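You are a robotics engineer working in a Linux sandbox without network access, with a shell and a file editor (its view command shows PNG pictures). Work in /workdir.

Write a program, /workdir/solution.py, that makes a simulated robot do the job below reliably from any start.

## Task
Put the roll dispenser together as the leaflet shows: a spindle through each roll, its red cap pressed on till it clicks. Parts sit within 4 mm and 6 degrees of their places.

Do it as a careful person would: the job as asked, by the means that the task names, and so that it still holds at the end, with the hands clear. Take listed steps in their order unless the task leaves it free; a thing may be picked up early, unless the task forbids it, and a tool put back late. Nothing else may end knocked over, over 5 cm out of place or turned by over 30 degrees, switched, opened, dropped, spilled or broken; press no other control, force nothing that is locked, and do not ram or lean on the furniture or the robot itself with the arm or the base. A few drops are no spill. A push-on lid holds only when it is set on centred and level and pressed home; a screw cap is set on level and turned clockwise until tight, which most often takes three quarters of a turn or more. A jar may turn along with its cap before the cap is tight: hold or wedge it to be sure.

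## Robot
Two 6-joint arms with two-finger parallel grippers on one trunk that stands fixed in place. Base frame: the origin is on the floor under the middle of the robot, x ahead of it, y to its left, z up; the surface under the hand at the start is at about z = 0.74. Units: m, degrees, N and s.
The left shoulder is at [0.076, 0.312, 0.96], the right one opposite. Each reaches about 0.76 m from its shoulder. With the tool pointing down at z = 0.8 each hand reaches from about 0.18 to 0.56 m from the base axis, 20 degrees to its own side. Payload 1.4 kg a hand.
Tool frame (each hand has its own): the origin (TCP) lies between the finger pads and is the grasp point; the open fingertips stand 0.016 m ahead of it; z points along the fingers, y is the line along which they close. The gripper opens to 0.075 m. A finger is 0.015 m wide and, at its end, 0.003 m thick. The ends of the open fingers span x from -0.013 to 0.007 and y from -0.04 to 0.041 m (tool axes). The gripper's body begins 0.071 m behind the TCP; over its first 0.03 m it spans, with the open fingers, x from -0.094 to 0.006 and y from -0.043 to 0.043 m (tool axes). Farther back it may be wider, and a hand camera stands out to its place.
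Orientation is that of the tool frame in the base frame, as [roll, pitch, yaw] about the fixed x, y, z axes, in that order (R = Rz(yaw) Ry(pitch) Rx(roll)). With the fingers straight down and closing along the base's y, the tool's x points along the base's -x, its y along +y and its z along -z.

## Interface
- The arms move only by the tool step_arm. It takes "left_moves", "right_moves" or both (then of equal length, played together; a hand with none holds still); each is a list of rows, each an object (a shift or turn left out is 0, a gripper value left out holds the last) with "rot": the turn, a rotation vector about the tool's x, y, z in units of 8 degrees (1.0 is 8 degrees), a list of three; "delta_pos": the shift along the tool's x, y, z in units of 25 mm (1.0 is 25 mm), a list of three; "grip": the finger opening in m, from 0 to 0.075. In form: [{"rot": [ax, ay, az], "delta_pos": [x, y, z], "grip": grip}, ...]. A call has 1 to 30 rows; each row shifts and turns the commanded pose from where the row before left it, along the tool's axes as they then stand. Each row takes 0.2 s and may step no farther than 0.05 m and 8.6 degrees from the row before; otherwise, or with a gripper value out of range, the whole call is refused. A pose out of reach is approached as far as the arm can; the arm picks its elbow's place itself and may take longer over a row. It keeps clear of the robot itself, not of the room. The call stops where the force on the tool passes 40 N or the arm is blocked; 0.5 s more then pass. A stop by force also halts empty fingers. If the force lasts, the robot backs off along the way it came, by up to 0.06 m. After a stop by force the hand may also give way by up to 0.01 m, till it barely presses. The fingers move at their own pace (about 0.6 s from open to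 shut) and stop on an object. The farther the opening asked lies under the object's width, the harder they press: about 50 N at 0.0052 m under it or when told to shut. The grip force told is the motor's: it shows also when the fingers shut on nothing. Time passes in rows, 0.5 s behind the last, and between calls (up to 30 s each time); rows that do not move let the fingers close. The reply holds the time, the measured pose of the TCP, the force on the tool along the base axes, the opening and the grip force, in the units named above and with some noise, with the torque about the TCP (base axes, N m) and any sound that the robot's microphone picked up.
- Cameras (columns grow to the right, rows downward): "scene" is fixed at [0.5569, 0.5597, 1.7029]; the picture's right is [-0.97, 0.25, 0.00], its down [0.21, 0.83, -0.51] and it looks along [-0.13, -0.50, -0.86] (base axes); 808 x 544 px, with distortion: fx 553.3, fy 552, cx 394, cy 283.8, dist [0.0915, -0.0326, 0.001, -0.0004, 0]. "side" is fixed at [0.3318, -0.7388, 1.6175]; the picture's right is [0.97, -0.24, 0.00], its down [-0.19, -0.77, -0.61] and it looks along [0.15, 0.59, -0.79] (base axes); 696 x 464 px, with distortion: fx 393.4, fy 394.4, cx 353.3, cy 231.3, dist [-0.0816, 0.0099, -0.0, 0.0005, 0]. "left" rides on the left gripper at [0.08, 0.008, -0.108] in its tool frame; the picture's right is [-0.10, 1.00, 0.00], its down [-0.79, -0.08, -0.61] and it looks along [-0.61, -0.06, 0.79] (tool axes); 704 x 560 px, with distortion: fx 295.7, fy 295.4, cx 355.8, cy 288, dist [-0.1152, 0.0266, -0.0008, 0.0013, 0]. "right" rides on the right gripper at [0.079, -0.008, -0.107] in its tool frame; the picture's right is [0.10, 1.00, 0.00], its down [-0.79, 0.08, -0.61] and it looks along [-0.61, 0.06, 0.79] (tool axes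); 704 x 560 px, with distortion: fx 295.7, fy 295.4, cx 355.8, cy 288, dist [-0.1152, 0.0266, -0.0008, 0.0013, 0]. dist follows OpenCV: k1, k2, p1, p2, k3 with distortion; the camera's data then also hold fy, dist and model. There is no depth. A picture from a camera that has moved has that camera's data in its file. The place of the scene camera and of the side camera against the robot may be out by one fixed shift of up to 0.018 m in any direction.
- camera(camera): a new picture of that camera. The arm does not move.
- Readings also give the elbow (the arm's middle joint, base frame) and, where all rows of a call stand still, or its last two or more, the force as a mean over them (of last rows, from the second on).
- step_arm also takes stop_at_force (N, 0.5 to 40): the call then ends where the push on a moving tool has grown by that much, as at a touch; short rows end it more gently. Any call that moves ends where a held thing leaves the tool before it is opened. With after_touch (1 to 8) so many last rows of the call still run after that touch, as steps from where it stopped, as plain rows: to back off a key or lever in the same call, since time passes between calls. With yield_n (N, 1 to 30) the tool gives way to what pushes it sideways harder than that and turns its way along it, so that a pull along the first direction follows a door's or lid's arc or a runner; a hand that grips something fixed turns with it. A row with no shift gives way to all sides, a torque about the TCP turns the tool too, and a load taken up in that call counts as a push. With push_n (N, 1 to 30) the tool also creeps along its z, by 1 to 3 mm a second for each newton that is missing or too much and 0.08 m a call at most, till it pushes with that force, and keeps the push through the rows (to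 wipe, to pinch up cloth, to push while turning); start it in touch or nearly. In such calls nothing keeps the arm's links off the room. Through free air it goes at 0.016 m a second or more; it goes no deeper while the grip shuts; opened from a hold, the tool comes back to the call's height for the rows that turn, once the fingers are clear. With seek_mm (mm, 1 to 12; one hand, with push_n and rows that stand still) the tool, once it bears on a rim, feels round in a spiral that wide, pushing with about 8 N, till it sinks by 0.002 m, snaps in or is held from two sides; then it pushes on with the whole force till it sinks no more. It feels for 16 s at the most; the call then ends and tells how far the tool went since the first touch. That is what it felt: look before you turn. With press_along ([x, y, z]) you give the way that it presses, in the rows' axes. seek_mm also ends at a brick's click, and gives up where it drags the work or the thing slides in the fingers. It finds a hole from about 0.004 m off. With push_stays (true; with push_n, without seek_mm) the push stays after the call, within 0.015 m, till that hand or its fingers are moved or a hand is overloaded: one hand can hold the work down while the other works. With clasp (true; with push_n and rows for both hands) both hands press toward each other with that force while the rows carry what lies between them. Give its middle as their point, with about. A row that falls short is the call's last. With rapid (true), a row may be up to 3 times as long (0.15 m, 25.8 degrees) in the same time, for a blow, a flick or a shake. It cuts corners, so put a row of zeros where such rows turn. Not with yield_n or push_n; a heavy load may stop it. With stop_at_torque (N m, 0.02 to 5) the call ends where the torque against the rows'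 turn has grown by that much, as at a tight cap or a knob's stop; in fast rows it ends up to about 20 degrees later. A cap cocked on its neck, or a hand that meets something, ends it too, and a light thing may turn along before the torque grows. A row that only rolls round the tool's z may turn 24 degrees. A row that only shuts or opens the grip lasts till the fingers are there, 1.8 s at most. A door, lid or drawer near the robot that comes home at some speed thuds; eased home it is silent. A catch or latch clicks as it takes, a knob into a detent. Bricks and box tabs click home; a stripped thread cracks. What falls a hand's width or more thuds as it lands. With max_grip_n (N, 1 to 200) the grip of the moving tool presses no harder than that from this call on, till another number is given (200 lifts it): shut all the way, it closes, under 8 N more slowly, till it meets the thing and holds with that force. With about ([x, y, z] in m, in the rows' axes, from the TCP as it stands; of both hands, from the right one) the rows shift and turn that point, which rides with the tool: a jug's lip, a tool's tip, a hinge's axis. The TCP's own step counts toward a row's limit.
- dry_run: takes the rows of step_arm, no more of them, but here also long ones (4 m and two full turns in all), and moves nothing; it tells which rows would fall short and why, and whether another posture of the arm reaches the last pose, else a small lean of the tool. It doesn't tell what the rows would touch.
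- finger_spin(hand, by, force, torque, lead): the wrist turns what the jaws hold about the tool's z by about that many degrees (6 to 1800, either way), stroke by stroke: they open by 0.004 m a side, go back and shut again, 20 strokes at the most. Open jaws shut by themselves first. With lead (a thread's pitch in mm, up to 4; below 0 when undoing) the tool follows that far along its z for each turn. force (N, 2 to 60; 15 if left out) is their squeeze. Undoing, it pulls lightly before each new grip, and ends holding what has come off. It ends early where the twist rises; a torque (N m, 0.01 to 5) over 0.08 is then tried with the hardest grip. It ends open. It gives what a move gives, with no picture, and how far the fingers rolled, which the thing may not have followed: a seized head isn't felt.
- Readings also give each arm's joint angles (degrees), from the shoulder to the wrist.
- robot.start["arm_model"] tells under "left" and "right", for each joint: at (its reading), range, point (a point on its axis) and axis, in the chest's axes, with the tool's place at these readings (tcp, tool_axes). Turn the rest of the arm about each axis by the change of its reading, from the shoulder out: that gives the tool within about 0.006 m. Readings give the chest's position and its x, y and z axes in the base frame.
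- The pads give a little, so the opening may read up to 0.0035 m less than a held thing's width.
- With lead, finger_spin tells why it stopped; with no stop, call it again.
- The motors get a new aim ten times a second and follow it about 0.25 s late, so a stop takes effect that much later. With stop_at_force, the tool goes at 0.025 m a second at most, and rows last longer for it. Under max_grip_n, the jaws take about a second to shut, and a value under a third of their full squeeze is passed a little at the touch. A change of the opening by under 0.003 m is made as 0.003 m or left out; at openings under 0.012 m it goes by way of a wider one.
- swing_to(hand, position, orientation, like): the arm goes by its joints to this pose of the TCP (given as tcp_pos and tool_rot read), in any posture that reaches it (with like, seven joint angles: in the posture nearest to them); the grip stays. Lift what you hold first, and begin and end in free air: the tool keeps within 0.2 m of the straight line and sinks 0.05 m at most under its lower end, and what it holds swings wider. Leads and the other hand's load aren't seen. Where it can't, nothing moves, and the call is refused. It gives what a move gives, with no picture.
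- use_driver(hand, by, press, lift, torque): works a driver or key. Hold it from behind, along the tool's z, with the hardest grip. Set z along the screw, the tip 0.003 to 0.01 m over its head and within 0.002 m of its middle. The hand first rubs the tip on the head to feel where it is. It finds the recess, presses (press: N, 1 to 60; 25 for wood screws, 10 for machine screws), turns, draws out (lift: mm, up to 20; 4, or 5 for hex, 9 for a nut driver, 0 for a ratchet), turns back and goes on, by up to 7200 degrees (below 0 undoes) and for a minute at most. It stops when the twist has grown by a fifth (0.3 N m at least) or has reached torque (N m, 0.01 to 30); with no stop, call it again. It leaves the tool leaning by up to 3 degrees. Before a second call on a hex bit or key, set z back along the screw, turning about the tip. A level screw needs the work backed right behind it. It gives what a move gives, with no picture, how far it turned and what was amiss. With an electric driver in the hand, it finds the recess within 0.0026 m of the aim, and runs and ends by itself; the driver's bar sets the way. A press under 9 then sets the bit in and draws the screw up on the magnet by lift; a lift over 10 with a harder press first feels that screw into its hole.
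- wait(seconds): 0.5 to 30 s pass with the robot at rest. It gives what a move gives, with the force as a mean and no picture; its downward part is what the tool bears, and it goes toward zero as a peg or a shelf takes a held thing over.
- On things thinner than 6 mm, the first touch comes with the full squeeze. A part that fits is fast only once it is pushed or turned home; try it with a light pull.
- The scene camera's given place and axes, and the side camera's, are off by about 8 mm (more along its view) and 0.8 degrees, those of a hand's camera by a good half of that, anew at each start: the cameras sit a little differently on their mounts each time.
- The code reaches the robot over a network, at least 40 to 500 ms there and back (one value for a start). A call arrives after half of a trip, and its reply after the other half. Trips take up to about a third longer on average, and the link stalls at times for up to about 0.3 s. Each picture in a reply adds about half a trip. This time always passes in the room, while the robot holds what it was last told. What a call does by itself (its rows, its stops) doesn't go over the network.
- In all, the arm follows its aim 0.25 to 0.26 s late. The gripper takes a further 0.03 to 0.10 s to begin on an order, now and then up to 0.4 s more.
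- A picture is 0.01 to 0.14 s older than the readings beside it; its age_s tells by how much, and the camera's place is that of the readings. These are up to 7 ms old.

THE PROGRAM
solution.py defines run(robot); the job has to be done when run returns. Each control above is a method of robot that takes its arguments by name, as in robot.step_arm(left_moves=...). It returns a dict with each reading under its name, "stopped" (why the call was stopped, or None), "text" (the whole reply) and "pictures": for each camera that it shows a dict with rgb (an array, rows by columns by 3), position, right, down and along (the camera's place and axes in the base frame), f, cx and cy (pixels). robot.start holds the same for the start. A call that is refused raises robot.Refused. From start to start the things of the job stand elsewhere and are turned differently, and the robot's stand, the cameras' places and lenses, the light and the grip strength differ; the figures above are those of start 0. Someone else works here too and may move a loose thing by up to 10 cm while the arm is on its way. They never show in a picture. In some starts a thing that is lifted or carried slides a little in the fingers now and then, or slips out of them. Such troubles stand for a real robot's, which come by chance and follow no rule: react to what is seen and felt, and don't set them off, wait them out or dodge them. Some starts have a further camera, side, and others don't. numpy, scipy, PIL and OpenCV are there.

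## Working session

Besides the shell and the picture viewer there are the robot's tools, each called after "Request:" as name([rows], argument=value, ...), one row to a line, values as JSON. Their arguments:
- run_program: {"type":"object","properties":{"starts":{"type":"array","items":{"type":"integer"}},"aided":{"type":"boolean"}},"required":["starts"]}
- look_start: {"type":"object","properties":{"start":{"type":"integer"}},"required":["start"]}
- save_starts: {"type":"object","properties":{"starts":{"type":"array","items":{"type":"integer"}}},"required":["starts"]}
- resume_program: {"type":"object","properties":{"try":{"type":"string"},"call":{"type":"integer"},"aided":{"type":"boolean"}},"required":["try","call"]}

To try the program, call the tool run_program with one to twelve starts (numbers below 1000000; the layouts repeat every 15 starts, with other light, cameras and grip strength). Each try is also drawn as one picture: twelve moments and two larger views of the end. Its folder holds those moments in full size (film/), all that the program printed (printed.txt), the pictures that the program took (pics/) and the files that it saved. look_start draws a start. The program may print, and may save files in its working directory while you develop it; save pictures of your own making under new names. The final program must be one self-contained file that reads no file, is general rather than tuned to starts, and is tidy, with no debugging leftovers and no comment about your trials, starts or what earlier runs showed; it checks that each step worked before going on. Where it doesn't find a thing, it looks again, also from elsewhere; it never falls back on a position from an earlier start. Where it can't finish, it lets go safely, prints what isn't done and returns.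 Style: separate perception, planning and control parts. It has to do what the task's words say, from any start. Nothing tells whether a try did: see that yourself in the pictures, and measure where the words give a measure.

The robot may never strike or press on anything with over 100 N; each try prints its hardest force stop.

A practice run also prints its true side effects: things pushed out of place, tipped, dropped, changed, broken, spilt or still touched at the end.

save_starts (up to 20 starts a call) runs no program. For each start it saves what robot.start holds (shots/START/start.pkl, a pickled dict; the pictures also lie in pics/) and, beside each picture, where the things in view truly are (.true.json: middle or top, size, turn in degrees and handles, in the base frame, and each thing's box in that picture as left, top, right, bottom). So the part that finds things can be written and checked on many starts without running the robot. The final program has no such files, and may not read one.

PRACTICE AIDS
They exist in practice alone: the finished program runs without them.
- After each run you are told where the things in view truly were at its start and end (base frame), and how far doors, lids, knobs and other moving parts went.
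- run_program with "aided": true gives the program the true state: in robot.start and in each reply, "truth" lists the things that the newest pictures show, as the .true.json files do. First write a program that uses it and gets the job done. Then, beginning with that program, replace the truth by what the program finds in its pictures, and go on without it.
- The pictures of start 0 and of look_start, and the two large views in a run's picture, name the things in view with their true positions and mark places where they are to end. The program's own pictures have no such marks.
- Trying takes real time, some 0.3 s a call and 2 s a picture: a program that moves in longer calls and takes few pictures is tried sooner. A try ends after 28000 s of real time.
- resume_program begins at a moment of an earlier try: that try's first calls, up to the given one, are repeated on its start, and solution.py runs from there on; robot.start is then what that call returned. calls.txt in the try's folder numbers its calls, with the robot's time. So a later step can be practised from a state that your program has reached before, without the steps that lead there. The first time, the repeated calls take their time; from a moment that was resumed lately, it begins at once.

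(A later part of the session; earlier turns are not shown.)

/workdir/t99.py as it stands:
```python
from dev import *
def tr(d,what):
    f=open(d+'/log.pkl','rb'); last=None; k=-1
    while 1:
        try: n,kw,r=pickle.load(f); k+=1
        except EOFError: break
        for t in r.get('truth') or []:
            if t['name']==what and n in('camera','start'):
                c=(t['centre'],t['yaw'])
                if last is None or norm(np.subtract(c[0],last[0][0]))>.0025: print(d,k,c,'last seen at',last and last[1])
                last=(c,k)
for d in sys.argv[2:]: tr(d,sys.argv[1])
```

```bash
cd /workdir && cat src/d_belief.py; sed -n 1,140p src/c_shape.py
```

```text
# ======================================================================================
# Perception: the estimate of where everything is
# ======================================================================================
ROLLS = ('green roll', 'white roll', 'brown roll')
SPINDLES = ('spindle 1', 'spindle 2', 'spindle 3')
CAPS = ('cap 1', 'cap 2', 'cap 3')
PARTS = (*ROLLS, 'bar', *SPINDLES, *CAPS)
THINGS = ('leaflet', 'frame', 'rest', *PARTS)
FIXED_CAMERAS = ('scene', 'side')
ARM_SLACK = spread(0.9, 0.13)


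def make_shapes():
    return {'frame': frame_shape(), 'rest': rest_shape(), 'bar': bar_shape(), 'leaflet': leaflet_shape(),
            **dict(zip(ROLLS, map(roll_shape, (GREEN, PALE, BROWN)))),
            **dict.fromkeys(SPINDLES, spindle_shape()), **dict.fromkeys(CAPS, cap_shape())}


def stance(name):
    """How a thing lies on the table, as its pose over the origin."""
    if name in SPINDLES:
        return pose((0, 0, TABLE + 0.010), turn(EY * -1.8 * DEG))
    return pose((0, 0, TABLE + (0.022 if name in ROLLS else 0.0137 if name in CAPS else 0.011 if name == 'bar' else 0)))


def lying(shift, yaw):
    """Covariance of a thing on the table whose place (mm) and turn (degrees) are uncertain."""
    return spread((shift, shift, 0.4), (0.15, 0.15, yaw))


def tumbled(T):
    """Covariance of a long thing that may lie aslant on other things."""
    axes = np.kron(np.diag((1, 0)), np.eye(3)) + np.kron(np.diag((0, 1)), levelled(T)[:3, :3])
    return axes @ spread((12, 12, 14), (20, 10, 6)) @ axes.T


def grip_play(local, shift, angle):
    """Covariance of a held thing that may have slid and turned about the grasp point."""
    carry = twist_carry(local[:3, 3])
    return carry @ spread(shift, angle) @ carry.T


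class Belief:
    """A tree of uncertain poses with one joint covariance (an iterated Kalman filter).

    Each arm has a shoulder, offsets of its joints' readings, some slack at the tool, which is
    forgotten as the arm moves, and a camera. A thing hangs on the table, a hand or another thing.
    """

    def __init__(self):
        names = [f'{part} {hand}' for hand in HANDS for part in ('shoulder', 'joints', 'camera')]
        names += [*HANDS, *THINGS, *(f'camera {name}' for name in FIXED_CAMERAS)]
        self.slot = {name: slice(6 * k, 6 * k + 6) for k, name in enumerate(names)}
        self.cov = np.zeros((6 * len(names),) * 2)
        self.parent, self.local, self.read_joints, self.lost_at = {}, {}, {}, {}
        self.table_top, self.mouth_votes, self.fallen = None, dict.fromkeys(CAPS, 0.0), {}
        self.opening = dict.fromkeys(HANDS, OPEN)
        self.shapes = make_shapes()
        for hand in HANDS:
            self.put(f'shoulder {hand}', None, pose(shoulder(hand)), spread(3, 0.4))
            self.put(f'joints {hand}', f'shoulder {hand}', np.zeros(6), np.eye(6) * (2.2 * DEG) ** 2)
            self.put(hand, f'joints {hand}', np.eye(4), ARM_SLACK)

    def put(self, name, parent, local, cov):
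        """Sets a pose anew, with its covariance in the parent's axes."""
        slot = self.slot[name]
        self.parent[name], self.local[name] = parent, local
        self.cov[slot], self.cov[:, slot] = 0, 0
        self.cov[slot, slot] = cov

    def snapshot(self):
        return dict(self.parent), dict(self.local), self.cov.copy()

    def restore(self, snapshot):
        self.parent, self.local, self.cov = (part.copy() for part in snapshot)

    def loosen(self, name, cov):
        self.cov[self.slot[name], self.slot[name]] += cov

    def forget(self, name):
        """What hangs on a forgotten thing is known again once that is found."""
        if self.knows(name):
            self.lost_at[name] = self.pose(name)[:3, 3]
        self.parent.pop(name, None)
        self.mouth_votes[name] = 0.0

    def forget_doubles(self):
        """Two caps that seem to lie at one place are one and the same."""
        places = {name: self.local[name][:3, 3] for name in CAPS if name in self.children(None)}
        for first, second in itertools.combinations(places, 2):
            if norm(places[first] - places[second]) < 0.012:
                self.forget(second)

    def let_fall(self, name):
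        """Notes where a part fell; till it is grasped again, it may lie anyhow."""
        self.forget(name)
        if name in PARTS and name in self.lost_at:
            self.fallen[name] = self.lost_at[name]

    def play(self, name, wide):
        """How far a thing may have crept since it was last seen or, if wide, have been nudged."""
        if self.parent[name] is None:
            return lying(12 if name == 'frame' else 8, 5) if wide else spread((0.2, 0.2, 0.05), (0.02, 0.02, 0.08))
        if self.parent[name] in HANDS:
            shift, angle = ((7, 0.5, 5), (1.5, 7, 1)) if wide else ((0.4, 0.1, 0.4), (0.1, 0.4, 0.1))
            return grip_play(self.local[name], shift, angle)
        if wide:
            return spread((5, 0.5, 0.5), 0.3) if name in (*ROLLS, 'bar') else spread((10, 2, 2), 1.0)
        return spread((0.5, 0.1, 0.1), 0.05)

    def grasped(self, name, hand):
        """The closing jaws centre a thing between them and square it to their faces."""
        T = self.relative(name, hand)[0]
        self.fallen.pop(name, None)
        if name != 'frame':
            along, across = unit(T[:3, 0] * (1, 0, 1)), EY if T[1, 1] > 0 else -EY
            T = pose(T[:3, 3] * (1, 0, 1), np.c_[along, across, np.cross(along, across)])
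        self.put(name, hand, T, grip_play(T, (1.5, 0.5, 1.5), (0.7, 1.0, 0.5)))

    def laid_down(self, name):
        T = self.pose(name)
        self.put(name, None, flat_pose(*T[:2, 3], 0, heading(T)) @ stance(name), lying(3, 2))

    def seated(self, names, cradle):
        """The one of these things that sits on a cradle's axis, or None."""
        for name in names:
            if self.parent.get(name) == 'frame':
                off_axis = norm(self.local[name][1:3, 3] - (CRADLES[cradle], AXIS_HEIGHT))
                if off_axis < (0.006 if name in ROLLS else 0.025):
                    return name
        return None

    def is_in_a_wall(self, name):
        """A roll has little play along its cradle: where it seems to have gone farther, the frame has moved."""
        return name in ROLLS and self.parent[name] == 'frame' and abs(self.local[name][0, 3]) > 6.5 * MM

    def load(self, hand):
        """The thing that the hand carries, or None."""
        return next(iter(self.children(hand)), None)

    def knows(self, name):
        return name is None or name in self.parent and self.knows(self.parent[name])

    def known(self):
        return [name for name in THINGS if self.knows(name)]

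    def children(self, name):
        return [child for child in self.known() if self.parent[child] == name]

    def set_reading(self, hand, tool):
        """Takes the tool's pose as the motors tell it."""
        q = solve_joints(shifted(tool, -shoulder(hand)))
        way = norm((q - self.read_joints.get(hand, q)) * (1, 1, 1, 0.5, 0.5, 0.2))
        self.read_joints[hand] = q
        if way > 0.1 * DEG:
            kept, slot = 0.9 * np.exp(-way / 0.25), self.slot[hand]
            self.local[hand] = nudged(np.eye(4), kept * twist_between(np.eye(4), self.local[hand]))
            self.cov[slot] *= kept
            self.cov[:, slot] *= kept
            self.loosen(hand, (1 - kept ** 2) * ARM_SLACK)
            self.loosen(f'joints {hand}', np.eye(6) * min(way, 0.5) * (0.04 * DEG) ** 2)

    def joints(self, hand):
        return self.read_joints[hand] + self.local[f'joints {hand}']

    def step(self, name):
        """A pose in its parent's frame, and the twist of it that each of its six states gives."""
        if not name.startswith('joints'):
            return self.local[name], np.eye(6)
        T, points, axes = chain(self.joints(name.split()[1]))
        return T, np.vstack([np.cross(axes, T[:3, 3] - points).T, axes.T])

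    def pose(self, name):
        return np.eye(4) if name is None else self.pose(self.parent[name]) @ self.step(name)[0]

    def locate(self, name):
        """A pose in the base frame, and its twist as a linear function of the state."""
        if name is None:
            return np.eye(4), np.zeros((6, len(self.cov)))
        outer, J = self.locate(self.parent[name])
        local, own = self.step(name)
        T = outer @ local
        J = twist_carry(T[:3, 3] - outer[:3, 3]) @ J
        J[:, self.slot[name]] += twist_turn(outer[:3, :3]) @ own
        return T, J

    def relative(self, name, base):
        """The same, seen from another pose of the tree."""
        (T, J), (B, K) = self.locate(name), self.locate(base)
        return inverse(B) @ T, twist_turn(B[:3, :3].T) @ (J - twist_carry(T[:3, 3] - B[:3, 3]) @ K)

    def expected(self, name, base):
        T, H = self.relative(name, base)
        return T, H @ self.cov @ H.T

    def surprise(self, name, camera, sighting):
        """Squared Mahalanobis distance of a sighting from what is expected."""
        T, cov = self.expected(name, camera)
        miss = sighting.weights @ twist_between(T, sighting.pose) + sighting.rest
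        return miss @ np.linalg.solve(sighting.weights @ cov @ sighting.weights.T + np.eye(6), miss)

    def learn(self, name, camera, sighting):
        before, change = dict(self.local), np.zeros(len(self.cov))
        for _ in range(3):
            T, H = self.relative(name, camera)
            H = sighting.weights @ H
            miss = sighting.weights @ twist_between(T, sighting.pose) + sighting.rest
            gain = np.linalg.solve(H @ self.cov @ H.T + np.eye(6), H @ self.cov).T
            change = gain @ (miss + H @ change)
            for key, value in before.items():
                step = change[self.slot[key]]
                self.local[key] = value + step if value.ndim == 1 else nudged(value, step)
        self.cov -= gain @ H @ self.cov
        self.cov = (self.cov + self.cov.T) / 2

    # ---- the arms as they truly stand ----
    def joints_for(self, hand, tools):
        """True joint angles that bring the tool to these poses, and the room that they leave."""
        tools = np.asarray(tools)
        q = solve_joints(inverse(self.pose(f'shoulder {hand}')) @ tools @ inverse(self.local[hand]))
        room = np.minimum(joint_room(q - self.local[f'joints {hand}']), (q[..., 2] - ELBOW_KINK - 10 * DEG) / 2)
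        return q, np.minimum(room, (mount_gap(tools) - 5 * MM) * 0.4 * DEG / MM)

    def tool_at(self, hand, q):
        return self.pose(f'shoulder {hand}') @ chain(q)[0] @ self.local[hand]

    def balls(self, hand, q):
        return apply(self.pose(f'shoulder {hand}'), arm_balls(chain(q)[1]))

    def gripper(self, hand):
        return gripper_shape(round(self.opening[hand] / MM))


# ======================================================================================
# Shapes of the parts and of the gripper (drawn in mm)
# ======================================================================================
PALE, GREY, STEEL, DARK, RED, GREEN, BROWN, BLUE = range(8)
Outline = namedtuple('Outline', 'point tangent outward colour')


class Shape:
    """Convex pieces (for hiding and for clearance) and the edges that a camera can see."""

    def __init__(self, spacing=3.0):
        self.spacing = spacing * MM
        self.corners, self.creases, self.tubes, self.patches = [], [], [], []

    def bulk(self, corners):
        """A convex piece whose edges are not looked for."""
        self.corners.append(np.array(corners, float) * MM)
        return self

    def hull(self, corners, colour):
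        """A convex piece with sharp edges."""
        corners = self.bulk(corners).corners[-1]
        planes = self.planes_of(corners)
        touches = np.abs(corners @ planes[:, :3].T + planes[:, 3]) < 1e-7
        for i, j in itertools.combinations(range(len(corners)), 2):
            normals = planes[touches[i] & touches[j], :3]
            if len(normals) == 2 and normals[0] @ normals[1] < 0.9:
                for point in self.along(corners[i], corners[j]):
                    self.creases.append((point, unit(corners[j] - corners[i]), *normals, np.zeros(3), colour, True))
        return self

    def prism(self, xs, section, colour):
        return self.hull([(x, y, z) for x in xs for y, z in section], colour)

    def turned(self, profile, T=np.eye(4)):
        """A round piece about T's x axis: (x, radius, colour from there on), outside to the left of the line."""
        colours = [entry[2] for entry in profile]
        profile = np.array([entry[:2] for entry in profile], float) * MM
        steps = unit(np.diff(profile, axis=0))
        normals = np.c_[-steps[:, 1], steps[:, 0]]
        origin, axis = T[:3, 3], T[:3, 0]

        def spokes(count):
            angles = np.arange(count) * 2 * np.pi / count
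            return np.outer(np.cos(angles), T[:3, 1]) + np.outer(np.sin(angles), T[:3, 2])
        for k, (x, r) in enumerate(profile[1:-1]):
            colour, away = colours[k + 1], np.zeros(3)
            if normals[k] @ normals[k + 1] > 0.999:
                colour, away = (colours[k], axis) if colour == GREY else (colour, -axis)
            for spoke in spokes(20 if r < 7 * MM and colour != STEEL else 36):
                before, after = normals[k:k + 2] @ [axis, spoke]
                point = origin + x * axis + r * spoke
                self.creases.append((point, np.cross(axis, spoke), before, after, away, colour, False))
        for (x0, r0), (x1, r1), colour in zip(profile, profile[1:], colours):
            if r0 == r1 and x1 > x0:
                self.tubes.append((self.along(origin + x0 * axis, origin + x1 * axis), axis, r0, colour))
        widest = profile[profile[:, 1] == profile[:, 1].max()][[0, -1]]
        return self.bulk(np.vstack([origin + x * axis + r * spokes(12) for x, r in widest]) / MM)

    def patch(self, xs, ys, zs, colour):
        """Points inside the thing that show this colour from all sides."""
        self.patches.append((lattice(xs, ys, zs) * MM, colour))
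        return self

    def along(self, a, b):
        count = max(1, int(norm(b - a) / self.spacing + 0.37))
        return a + np.outer((np.arange(count) + 0.5) / count, b - a)

    @staticmethod
    def planes_of(corners):
        planes = ConvexHull(corners).equations
        return planes[np.unique(planes.round(6) + 0.0, axis=0, return_index=True)[1]]

    def done(self):
        """Packs the pieces into one array and drops the edges where two of them join."""
        planes = [self.planes_of(corners) for corners in self.corners]
        self.planes = np.array([np.resize(p, (max(map(len, planes)), 4)) for p in planes])
        self.low, self.high = np.vstack(self.corners).min(0), np.vstack(self.corners).max(0)
        if self.creases:
            point, tangent, n1, n2, away, colour, may_join = (np.array(c) for c in zip(*self.creases))
            apart = 0.3 * MM * unit(n1 - n2)
            keep = ~may_join | (np.minimum(self.distance(point + apart), self.distance(point - apart)) > -0.05 * MM)
            self.creases = [c[keep] for c in (point, tangent, n1, n2, away, colour)]
        return self

    def skin(self, spacing):
        """Points on the pieces' faces, about this far apart."""
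        points = []
        for corners in self.corners:
            for face in corners[ConvexHull(corners).simplices]:
                count = int(norm(face - np.roll(face, 1, 0), axis=1).max() / spacing * 1.5) + 2
                shares = lattice(*[np.linspace(0, 1, count)] * 2)
                shares = shares[shares.sum(1) < 1.001]
                points.append(face[0] + shares @ (face[1:] - face[0]))
        points = np.vstack(self.corners + points)
        first = np.unique(np.round(points / spacing), axis=0, return_index=True)[1]
        return np.unique(np.vstack(self.corners + [points[first]]), axis=0)

    def distance(self, points):
        """Distance of points from the nearest piece (never too large; below zero inside)."""
        flat = self.planes.reshape(-1, 4)
        heights = flat[:, :3] @ points.T + flat[:, 3:]
        return heights.reshape(*self.planes.shape[:2], len(points)).max(1).min(0)

    def hides(self, points, eye, grown=-0.3 * MM):
        """Which points lie behind a piece as seen from the eye."""
        rays = eye - points
        cuts = (np.array([self.low - 3 * MM, self.high + 3 * MM])[:, None] - points) / np.where(rays == 0, 1e-9, rays)
        hidden = np.maximum(cuts.min(0).max(1), 0) < np.minimum(cuts.max(0).min(1), 1)
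        flat = self.planes.reshape(-1, 4)
        size = (hidden.sum(), *self.planes.shape[:2])
        height = (points[hidden] @ flat[:, :3].T + flat[:, 3] - grown).reshape(size)
        slope = (rays[hidden] @ flat[:, :3].T).reshape(size)
        cut = -height / np.where(np.abs(slope) < 1e-9, 1e-9, slope)
        enter = np.where(slope <= -1e-9, cut, 0).max(2)
        leave = np.where(slope > -1e-9, cut, 1).min(2)
        hidden[hidden] = (np.maximum(enter, 0) < leave).any(1)
        return hidden

    def outline(self, eye):
        """The edge points that show from the eye; outward leads off their colour, and is zero for mere folds."""
        point, tangent, n1, n2, away, colour = self.creases
        view = unit(eye - point)
        facing = np.sort(np.c_[(view * n1).sum(1), (view * n2).sum(1)])
        rim = facing[:, 0] < 0
        seen = np.where(rim, facing[:, 1] > 0.05, (facing[:, 0] > 0.1) & (colour != DARK) & (colour != STEEL))
        parts = [(point[seen], tangent[seen], (unit(n1 + n2) * rim[:, None] + away)[seen], colour[seen])]
        for centres, axis, radius, colour in self.tubes:
            toward = eye - centres[0] - axis * (axis @ (eye - centres[0]))
            ratio = radius / norm(toward)
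            for sign in (1, -1) if ratio < 0.9 else ():
                out = ratio * unit(toward) + sign * np.sqrt(1 - ratio ** 2) * np.cross(axis, unit(toward))
                same = np.ones((len(centres), 1))
                parts.append((centres + radius * out, same * axis, same * out, np.full(len(centres), colour)))
        edges = Outline(*(np.concatenate(c) for c in zip(*parts)))
        return subset(edges, ~self.hides(edges.point, eye))


def subset(edges, keep):
    return Outline(*(column[keep] for column in edges))
```

```bash
cd /workdir && time python3 t99.py "spindle rest" runs/039_start* runs/036_start* 2>&1 | tail -50; ls runs/039_start165 runs/039_start165/film; sed -n 140,290p src/c_shape.py
```

```text
runs/039_start165 0 ([0.473, -0.298, 0.752], -87.0) last seen at None
runs/039_start165 247 ([0.472, -0.253, 0.752], -85.0) last seen at 229
runs/039_start166 0 ([0.344, -0.031, 0.752], -58.0) last seen at None
runs/039_start167 0 ([0.496, -0.301, 0.752], -99.0) last seen at None
runs/039_start168 0 ([0.496, -0.196, 0.752], -88.0) last seen at None
runs/039_start169 0 ([0.501, -0.517, 0.752], -94.0) last seen at None
runs/039_start170 0 ([0.41, -0.531, 0.752], -114.0) last seen at None
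runs/039_start171 0 ([0.459, -0.106, 0.752], -82.0) last seen at None
runs/039_start172 0 ([0.509, -0.239, 0.752], -88.0) last seen at None
runs/039_start173 0 ([0.44, -0.055, 0.752], -121.0) last seen at None
runs/039_start174 0 ([0.574, -0.183, 0.752], -92.0) last seen at None
runs/039_start175 0 ([0.391, 0.001, 0.752], -105.0) last seen at None
runs/039_start175 181 ([0.417, 0.129, 0.752], -90.0) last seen at 164
runs/039_start175 218 ([0.404, 0.068, 0.752], -77.0) last seen at 214
runs/039_start175 241 ([0.397, 0.123, 0.752], -84.0) last seen at 223
runs/039_start176 0 ([0.565, -0.419, 0.752], -87.0) last seen at None
runs/036_start150 0 ([0.473, -0.298, 0.752], -87.0) last seen at None
runs/036_start151 0 ([0.344, -0.031, 0.752], -58.0) last seen at None
runs/036_start152 0 ([0.496, -0.301, 0.752], -99.0) last seen at None
runs/036_start152 205 ([0.476, -0.224, 0.752], -107.0) last seen at 186
runs/036_start153 0 ([0.496, -0.196, 0.752], -88.0) last seen at None
runs/036_start154 0 ([0.501, -0.517, 0.752], -94.0) last seen at None
runs/036_start155 0 ([0.41, -0.531, 0.752], -114.0) last seen at None
runs/036_start156 0 ([0.459, -0.106, 0.752], -82.0) last seen at None
runs/036_start158 0 ([0.44, -0.055, 0.752], -121.0) last seen at None
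runs/036_start159 0 ([0.574, -0.183, 0.752], -92.0) last seen at None
runs/036_start160 0 ([0.391, 0.001, 0.752], -105.0) last seen at None
runs/036_start163 0 ([0.441, -0.244, 0.752], -64.0) last seen at None
runs/036_start164 0 ([0.456, -0.495, 0.752], -60.0) last seen at None
runs/039_start165:
calls.txt
film
film.png
log.pkl
pics
pre10.pkl
pre106.pkl
pre114.pkl
pre116.pkl
pre123.pkl
pre128.pkl
pre13.pkl
pre146.pkl
pre149.pkl
pre15.pkl
pre157.pkl
pre159.pkl
pre16.pkl
pre166.pkl
pre170.pkl
pre18.pkl
pre185.pkl
pre187.pkl
pre194.pkl
pre199.pkl
pre207.pkl
pre210.pkl
pre214.pkl
pre223.pkl
pre226.pkl
pre229.pkl
pre24.pkl
pre247.pkl
pre249.pkl
pre255.pkl
pre263.pkl
pre281.pkl
pre283.pkl
pre289.pkl
pre29.pkl
pre291.pkl
pre298.pkl
pre3.pkl
pre31.pkl
pre312.pkl
pre314.pkl
pre320.pkl
pre327.pkl
pre340.pkl
pre342.pkl
pre352.pkl
pre354.pkl
pre358.pkl
pre365.pkl
pre368.pkl
pre371.pkl
pre373.pkl
pre374.pkl
pre4.pkl
pre42.pkl
pre44.pkl
pre46.pkl
pre53.pkl
pre6.pkl
pre60.pkl
pre62.pkl
pre74.pkl
pre8.pkl
pre82.pkl
pre84.pkl
pre86.pkl
pre96.pkl
pre98.pkl
printed.txt
solution.py
step114.pkl
step146.pkl
step157.pkl
step16.pkl
step185.pkl
step247.pkl
step281.pkl
step29.pkl
step312.pkl
step340.pkl
step368.pkl
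step42.pkl
step60.pkl
step84.pkl
step96.pkl
trace.txt

runs/039_start165/film:
00_0s.png
01_23s.png
02_50s.png
03_82s.png
04_107s.png
05_139s.png
06_176s.png
07_220s.png
08_274s.png
09_363s.png
10_449s.png
11_515s.png
    return Outline(*(column[keep] for column in edges))


class Assembly:
    """A shape with the parts that sit on it, given as (shape, pose)."""

    def __init__(self, base, parts):
        self.parts, self.patches, self.corners = [(base, np.eye(4)), *parts], base.patches, base.corners

    def outline(self, eye):
        outlines = []
        for part in self.parts:
            shape, T = part
            point, tangent, outward, colour = shape.outline(apply(inverse(T), eye))
            edges = Outline(apply(T, point), tangent @ T[:3, :3].T, outward @ T[:3, :3].T, colour)
            for other, back in [(other[0], inverse(other[1])) for other in self.parts if other is not part]:
                edges = subset(edges, ~other.hides(apply(back, edges.point), apply(back, eye), 0.0))
            outlines.append(edges)
        return Outline(*map(np.concatenate, zip(*outlines)))


UPRIGHT = turn(EY * -np.pi / 2)
CRADLES = (0.076, 0.016, -0.044)
AXIS_HEIGHT, WALL, PLATE_TOP, PEG_ROW = 0.0355, 0.113, 0.013, -0.089
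REST_SLOTS = [pose((0.011, y, 0.021)) for y in (-0.06, 0.0, 0.06)]
SPINDLE_HALF, KNOB_FACE, CAP_HALF = 0.133, 0.111, 0.012


def on_axis(cradle, x=0.0, up=0.0):
    """A pose on a cradle's axis, in the frame's own axes."""
    return pose((x, CRADLES[cradle], AXIS_HEIGHT + up))


def frame_shape():
    """Origin under the plate's middle, x toward the knobs, y away from the pegs."""
    shape = Shape(4.0).hull(lattice((-113, 113), (-104, 104), (0, 13)), GREY)
    ends = [-74] + [y / MM + d for y in CRADLES[::-1] for d in (-7.5, 7.5)] + [104]
    for side in (1, -1):
        xs = (side * 105, side * 113)
        shape.hull(lattice(xs, (-74, 104), (13, 28.4)), GREY)
        for a, b in zip(ends[::2], ends[1::2]):
            shape.prism(xs, [(a, 28.4), (b, 28.4), (b, 54), (b - 4, 58), (a + 4, 58), (a, 54)], GREY)
        peg = pose((side * 0.09, PEG_ROW, 0), UPRIGHT)
        shape.turned([(13, 4, GREY), (28, 4, GREY), (31, 2.3, GREY), (31, 0, GREY)], peg)
        for y in CRADLES:
            rail = [(y / MM + side * d, z) for d, z in [(9.5, 13), (20, 24.1), (24.1, 24.1), (13, 13)]]
            shape.prism((-80, 80), rail, GREY)
    shape.patch((-107, 0, 107), range(-60, 101, 32), [12], PALE)
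    return shape.patch(range(-99, 100, 33), [-95], [12], PALE).done()


def roll_shape(colour):
    """A card core, and a pale label with two green stripes round the middle."""
    wrapper = GREY if colour == PALE else colour
    label = [(-25.3, 22, GREY), (-23, 22, GREEN), (-20, 22, GREY), (20, 22, GREEN), (23, 22, GREY), (25.3, 22, wrapper)]
    profile = [(-70, 12, BROWN), (-100, 12, BROWN), (-100, 22, wrapper), *(label[1:-1] if colour == PALE else label),
               (100, 22, wrapper), (100, 12, BROWN), (70, 12, BROWN)]
    return Shape().turned(profile).patch((-92, -65, -38, 38, 65, 92), (-14, 14), [0], colour).done()


def with_spindle(shape, T):
    """x points from the tip to the knob."""
    shaft = [(-133, 0), (-133, 3.1), (-128.4, 6), (111, 6)]
    knob = [(111, 6), (111, 12.6), (112, 13.6), (132, 13.6), (133, 12.6), (133, 0)]
    return shape.turned([(x, r, STEEL) for x, r in shaft], T).turned([(x, r, DARK) for x, r in knob], T)


def spindle_shape():
    shape = with_spindle(Shape(), np.eye(4))
    return shape.patch(range(-125, 101, 25), [0], [0], GREY).patch((117, 127), (-7, 7), [0], DARK).done()


def cap_shape():
    """x points out of the bore."""
    profile = [(-12, 0), (-12, 12), (-10.2, 13.8), (12, 13.8), (12, 0)]
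    return Shape().turned([(x, r, RED) for x, r in profile]).patch((-8, 8), (-9, 0, 9), [0], RED).done()


def bar_shape():
    shape = Shape(4.0).hull(lattice((-110, 110), (-10, 10), (-11, 11)), GREY)
    for x, side in itertools.product((-0.09, 0.09), (1, -1)):
        hole = pose((x, 0, 0), turn(EY * side * np.pi / 2))
        shape.turned([(11, 6, GREY), (11, 5, GREY), (6, 5, GREY)], hole).corners.pop()
    return shape.patch(range(-105, 106, 30), (-5, 5), [0], GREY).done()


@functools.lru_cache(maxsize=None)
def rest_shape(loaded=False):
    """Origin under the board's middle; the spindles lie along x, in three pairs of V blocks."""
    shape = Shape(4.0).hull(lattice((-100, 100), (-80, 80), (0, 5)), BROWN)
    for x, y, side in itertools.product((-80, 80), (-60, 0, 60), (1, -1)):
        section = [(2, 5), (2, 15), (12, 24), (16, 22), (16, 5)]
        shape.bulk([(x + dx, y + side * dy, z) for dx in (-6, 6) for dy, z in section])
    shape.patch(range(-90, 91, 45), (-75, -30, 30, 75), [5], BROWN)
    if loaded:
        for slot in REST_SLOTS:
            with_spindle(shape, slot)
        shape.patch((128, 138), (-60, 0, 60), [21], DARK).patch(range(-110, 111, 55), (-60, 0, 60), [21], GREY)
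    return shape.done()


def leaflet_shape():
    """Origin under the middle of the sheet's lower edge, y to the back."""
    shape = Shape(8.0).prism((-210, 210), [(0, 0), (1, 0), (151, 265), (150, 265)], PALE)
    shape.bulk([(x, y, z) for x in (-205, 205) for y, z in [(10, 0), (193, 0), (128, 212)]])
    shape.patch(range(-200, 201, 50), [4], [7], PALE).patch((-203, 203), [45], [80], PALE)
    return shape.patch(range(-200, 201, 50), [-12], [0], BLUE).patch((-222, 222), [0], [0], BLUE).done()


@functools.lru_cache(maxsize=None)
def mount_shape():
    """The robot's platform, with its pole and the arms' feet, in the base frame."""
    shape = Shape().bulk(lattice((-80, 170), (-440, 440), (800, 860)))
    for x, y, top in ((60, 300, 1000), (60, -300, 1000), (-25, 0, 1700)):
        shape.bulk(lattice((x - 38, x + 38), (y - 38, y + 38), (860, top)))
    return shape.done()


FINGER_FRONT = [(6.1, 23.0, -48), (6.1, 14.6, -28), (5.3, 7.6, -9), (6, 4.9, 4), (6, 2.7, 16), (6, 0, 16)]
FINGER_BACK = [(-5.4, 0, 16), (-21.8, 0.15, -3), (-40.5, 1.6, -23)]


@functools.lru_cache(maxsize=None)
def gripper_shape(opening):
    """The hand in the tool frame with its camera as the last piece; opening in whole mm."""
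    sections = [(16, -6, 2.7), (-9, -28, 7.6), (-30, -48, 15.5), (-50, -92, 24), (-72, -94, 24)]
    shape = Shape()
    for side, pair in itertools.product((1, -1), zip(sections, sections[1:])):
        shape.bulk([(x, side * (opening / 2 + y), z) for z, back, thick in pair for x in (back, 6) for y in (0, thick)])
    shape.bulk(lattice((-94, 8), (-45, 45), (-101, -72))).bulk(lattice((-10, 8), (-45, 45), (-72, -63)))
    shape.bulk([(-44 + 34 * np.cos(a), 34 * np.sin(a), z) for a in np.arange(8) * np.pi / 4 for z in (-101, -170)])
    return shape.bulk([*lattice([-12], (-6, 6), (-138, -120)), *lattice((66, 104), (-24, 24), (-138, -94))]).done()


class FingerEdges:
    """The fingers' silhouette, which shows a hand's camera where it sits on the hand."""

    def __init__(self, opening):
        line = np.array(FINGER_FRONT + FINGER_BACK) * MM + EY * opening / 2
        pairs = [(a * (1, side, 1), b * (1, side, 1), side) for side in (1, -1) for a, b in zip(line, line[1:])]
        self.parts = [(p, unit(b - a), side) for a, b, side in pairs for p in Shape(2.0).along(a, b)]

    def outline(self, eye):
        point, tangent, side = (np.array(c) for c in zip(*self.parts))
        outward = unit(np.cross(tangent, eye - point)) * side[:, None]
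        return Outline(point, tangent, outward, np.full(len(point), DARK))


real	0m3.506s
user	0m1.398s
sys	0m1.663s
```

```bash
cd /workdir && cat src/e_view.py
```

```text
# ======================================================================================
# Perception: fitting a shape to a picture
# ======================================================================================
# A fitted pose with its weights and what is left of its error; how many edge points were sought, the parts of them
# that matched and that have the right colour, the evidence in all, the part of the shape in view, and the match at
# the edges that run across its length.
Sighting = namedtuple('Sighting', 'pose weights rest count matched coloured evidence share ends')


class View:
    """One picture: its lens, maps of how well each pixel suits each colour, and where the robot hides it."""

    def __init__(self, picture, table_tone=None):
        self.focus = np.array([picture['f'], picture.get('fy', picture['f'])])
        self.centre = np.array([picture['cx'], picture['cy']])
        self.distortion = np.r_[picture.get('dist', []), np.zeros(5)][:5]
        rgb = cv2.GaussianBlur(picture['rgb'].astype(np.float32), (0, 0), 0.7)
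        self.size = np.array(rgb.shape[1::-1])
        self.red = rgb[..., 0]
        self.contrast = rgb - 0.6 * rgb.mean(2, keepdims=True)
        red, green, blue = np.log(cv2.GaussianBlur(rgb, (0, 0), 0.7) + 4).transpose(2, 0, 1)
        tones = np.dstack([red - blue, red + blue - 2 * green, (red + green + blue) / 3])
        self.table_tone = self.find_table(tones, table_tone)
        warm, pink, light = (tones - self.table_tone.astype(np.float32)).transpose(2, 0, 1)
        plain = ramp(warm, 0.05, 0.16) * ramp(warm, 0.75, 0.5) * ramp(np.abs(pink), 0.45, 0.25)
        self.colours = np.array([
            plain * ramp(light, -0.3, 0.1),
            plain * ramp(light, -0.9, -0.5),
            plain,
            ramp(light, -0.35, -0.7) * ramp(np.abs(pink), 0.5, 0.3) * ramp(warm, 0.9, 0.6) * ramp(warm, 0, 0.1),
            ramp(pink, 0.25, 0.55) * ramp(warm, 0.4, 0.7),
            ramp(pink, -0.5, -0.9) * ramp(warm + pink, 0.1, -0.3),
            ramp(warm, 0.5, 0.75) * ramp(pink, 0.35, 0.15) * ramp(warm + pink, 0.2, 0.45),
            ramp(warm, 0.16, 0.08) * ramp(np.abs(pink), 0.16, 0.08) * ramp(light, -0.8, -0.5)])
        self.open = np.pad(np.ones(self.size[::-1] - 8, np.uint8), 4)

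    @staticmethod
    def find_table(tones, guess):
        """The table is the bluest large surface."""
        tones = tones[::4, ::4].reshape(-1, 3)
        tones = tones[tones[:, 2] > 3.7]
        tone = np.median(tones[tones[:, 0] <= np.percentile(tones[:, 0], 12)], 0) if guess is None else guess
        for _ in range(3):
            near = norm(tones[:, :2] - tone[:2], axis=1) < 0.07
            if near.mean() > 0.04:
                tone = np.median(tones[near], 0)
        return tone

    def project(self, points):
        """Pixels of points in the camera's frame; far outside the picture for what the lens can't see."""
        flat = points[..., :2] / np.maximum(points[..., 2:], 1e-3)
        x, y = flat[..., :1], flat[..., 1:]
        k1, k2, p1, p2, k3 = self.distortion
        r2 = np.minimum(x * x + y * y, 3.0)
        bent = flat * (1 + r2 * (k1 + r2 * (k2 + r2 * k3)) + 2 * (p1 * y + p2 * x)) + r2 * (p2, p1)
        return bent * self.focus + self.centre

    def cover(self, points, margin=3):
        """Marks the convex hull of the points as hidden."""
        points = points[points[:, 2] > 0.02]
        if len(points) > 2:
            hull = cv2.convexHull(np.clip(self.project(points), -3000, 3000).astype(np.int32))
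            cv2.fillConvexPoly(self.open, hull, 0)
            cv2.polylines(self.open, [hull], True, 0, 2 * margin + 1)

    def index(self, pixels):
        pixels = np.clip(pixels + 0.5, 0, self.size - 1).astype(np.int32)
        return pixels[..., 1], pixels[..., 0]

    def shows(self, pixels):
        return self.open[self.index(pixels)] > 0

    def suits(self, pixels, colour):
        return self.colours[(colour, *self.index(pixels))]

    def redness(self, pixels):
        return self.red[self.index(pixels)] + 1

    def sample(self, pixels):
        pixels = pixels.astype(np.float32)
        return cv2.remap(self.contrast, pixels, None, cv2.INTER_LINEAR, borderMode=cv2.BORDER_REPLICATE)


class Fitter:
    """Finds the pose, in the camera's frame, that lays a shape's edges on those of a picture."""

    def __init__(self, view, shape, others=()):
        self.view, self.shape, self.others = view, shape, others
        self.random, self.whole = np.random.default_rng(0), 1

    def in_plain_view(self, points):
        plain = self.view.shows(self.view.project(points))
        for shape, other in self.others:
            back = inverse(other)
            plain &= ~shape.hides(apply(back, points), back[:3, 3], 2 * MM)
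        return plain

    def shows_patch(self, T, number):
        points, colour = self.shape.patches[number]
        pixels = self.view.project(apply(T, points))
        return (self.view.suits(pixels, colour) * self.view.shows(pixels)).mean() > 0.4

    def visible(self, T):
        """The edges that neither point at the camera nor lie behind other things."""
        eye = inverse(T)[:3, 3]
        edges = self.shape.outline(eye)
        keep = norm(np.cross(edges.tangent, unit(edges.point - eye)), axis=1) > 0.3
        self.whole = keep.sum()
        for shape, other in self.others:
            back = inverse(other)
            keep[keep] = ~shape.hides(apply(back @ T, edges.point[keep]), back[:3, 3], 0.0)
        return subset(edges, keep & (apply(T, edges.point)[:, 2] > 0.03))

    def laid(self, edges, T):
        """Pixels, outward normals, the pixels' change with a twist, and pixels to a metre."""
        points = apply(T, edges.point)
        pixels = self.view.project(points)
        lens = (self.view.project(points[:, None] + 1e-5 * np.eye(3)) - pixels[:, None]).transpose(0, 2, 1) / 1e-5
        along = unit(np.einsum('nij,nj->ni', lens, edges.tangent @ T[:3, :3].T))
        normals = along[:, ::-1] * (-1, 1)
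        facing = np.einsum('ni,nij,nj->n', normals, lens, edges.outward @ T[:3, :3].T)
        J = np.concatenate([lens, np.cross((points - T[:3, 3])[:, None], lens)], 2)
        return pixels, normals * np.where(facing < 0, -1, 1)[:, None], J, self.view.focus[0] / points[:, 2]

    def scatter(self, T, cov):
        """Tries many poses drawn from the prior, in ever narrower rounds, by the colours along the outline.

        Points that alone pin down some way of moving, as at the end of a long thing, weigh the more.
        """
        view, edges = self.view, self.visible(T)
        edges = subset(edges, (np.abs(view.project(apply(T, edges.point)) - view.centre) < view.size * 0.6).all(1))
        rim = edges.outward.any(1)
        edges = subset(edges, np.argsort(self.random.random(len(rim)) * np.where(rim, 1, 3))[:180])
        if len(edges.point) < 8:
            return T
        rim = edges.outward.any(1)
        values, vectors = np.linalg.eigh(cov)
        root = vectors * np.sqrt(np.maximum(values, 0))
        centre, width = np.zeros(6), 1.3
        for _ in range(6):
            pixels, normals, J, scale = self.laid(edges, nudged(T, root @ centre))
            across = np.einsum('ni,nik->nk', normals, J @ root)
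            blur = width * np.percentile(norm(across, axis=1), 80)
            if blur < 0.9:
                break
            weight = (across @ np.linalg.inv(across.T @ across + 30 * np.eye(6)) * across).sum(1)
            weight = 0.6 * weight / weight.sum() + 0.4 / len(weight)
            draws = self.random.normal(size=(1500 if blur > 6 else 500, 6)) * width
            tried = pixels + (draws @ (J @ root).reshape(-1, 6).T).reshape(len(draws), -1, 2)
            step = normals * np.clip(np.minimum(blur / 2, 4 * MM * scale), 2, 8)[:, None]
            gain = rim * (view.suits(tried - step, edges.colour) - view.suits(tried + step, edges.colour))
            if blur < 8:
                jump = np.abs(view.sample(tried + 1.2 * normals) - view.sample(tried - 1.2 * normals)).sum(2)
                gain = gain + 0.6 * jump / (jump + 15)
            score = (gain * view.shows(tried)) @ weight - 0.002 * ((centre + draws) ** 2).sum(1)
            best = np.argsort(-score)[:8]
            best = best[norm((tried[best] - tried[best[0]]).mean(1), axis=1) < blur / 2]
            centre, width = centre + draws[best].mean(0), width * 0.42
        return nudged(T, root @ centre)

    def find_edges(self, edges, pixels, normals, reach):
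        """How far along each normal the likeliest edge lies, and how clear it is."""
        offsets = np.arange(-reach - 1, reach + 1.01, 0.5)
        line = pixels[:, None] + normals[:, None] * offsets[:, None]
        aside = (normals[:, ::-1] * (1, -1))[:, None]
        profile = sum(self.view.sample(line + k * aside) for k in (-1, 0, 1)) / 3
        slope = norm(profile[:, 2:] - profile[:, :-2], axis=2)
        middle, line, offsets = slope[:, 1:-1], line[:, 2:-2], offsets[2:-2]
        colour, step = edges.colour[:, None], 2 * normals[:, None]
        sides = self.view.suits(line - step, colour) - self.view.suits(line + step, colour)
        score = middle / (middle + 4) * (1 + 0.7 * sides * edges.outward.any(1)[:, None])
        peaks = (middle >= slope[:, 2:]) & (middle > slope[:, :-2]) & (middle > 1.8)
        score *= np.exp(-(offsets / reach) ** 2) * peaks
        rows, best = np.arange(len(pixels)), score.argmax(1)
        a, b, c = (slope[rows, best + k] for k in range(3))
        fraction = 0.25 * (a - c) / np.minimum(a - 2 * b + c, -1e-6)
        return offsets[best] + fraction, (score.max(1) > 0) * np.minimum(b / 6, 1)

    def fit(self, expected, cov, floor=spread(0.25, 0.1)):
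        """The sighting nearest to the expected pose, or None where too little of the shape is in view."""
        cov = cov + spread(0.3, 0.15)
        T, stiffness = self.scatter(expected, cov), np.linalg.inv(cov)
        for turn_number, reach in enumerate((4, 3, 2, 2)):
            if turn_number % 2 == 0:
                edges = self.visible(T)
                edges = subset(edges, self.view.shows(self.view.project(apply(T, edges.point))))
                if len(edges.point) < 10:
                    return None
            pixels, normals, J, scale = self.laid(edges, T)
            J = np.einsum('ni,nik->nk', normals, J)
            offsets, clear = self.find_edges(edges, pixels, normals, reach)
            noise = 0.5 * np.sqrt(max(1.0, clear.sum() / 50))
            step, strayed = np.zeros(6), twist_between(expected, T)
            for _ in range(5):
                weight = clear / (1 + ((offsets - J @ step) / (0.35 * reach)) ** 2) ** 2 / noise ** 2
                step = np.linalg.solve(J.T * weight @ J + stiffness, J.T * weight @ offsets - stiffness @ strayed)
            T = nudged(T, step)
        misses, rim = offsets - J @ step, edges.outward.any(1)
        swell = rim * np.hypot(0.3, 0.25 * MM * scale)
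        packed = np.linalg.qr(np.c_[J, swell, misses] * np.sqrt(weight)[:, None], mode='r')[:6]
        A, bias, rest = packed[:, :6], packed[:, 6], packed[:, 7]
        whiten = np.linalg.inv(np.linalg.cholesky(np.eye(6) + np.outer(bias, bias) + A @ floor @ A.T))
        hits = (clear > 0) & (np.abs(misses) < 1.1)
        inside = self.view.suits(pixels - 2.5 * normals, edges.colour)[rim]
        ends = hits[rim & (np.abs(J[:, :3] @ T[:3, 0]) > 0.35 * scale)]
        return Sighting(T, whiten @ A, whiten @ rest, len(hits), hits.mean(), inside.mean() if rim.any() else 0.0,
                        (clear * hits).sum() - 0.6 * (~hits).sum(), len(hits) / self.whole,
                        ends.mean() if len(ends) >= 8 else 1.0)
```

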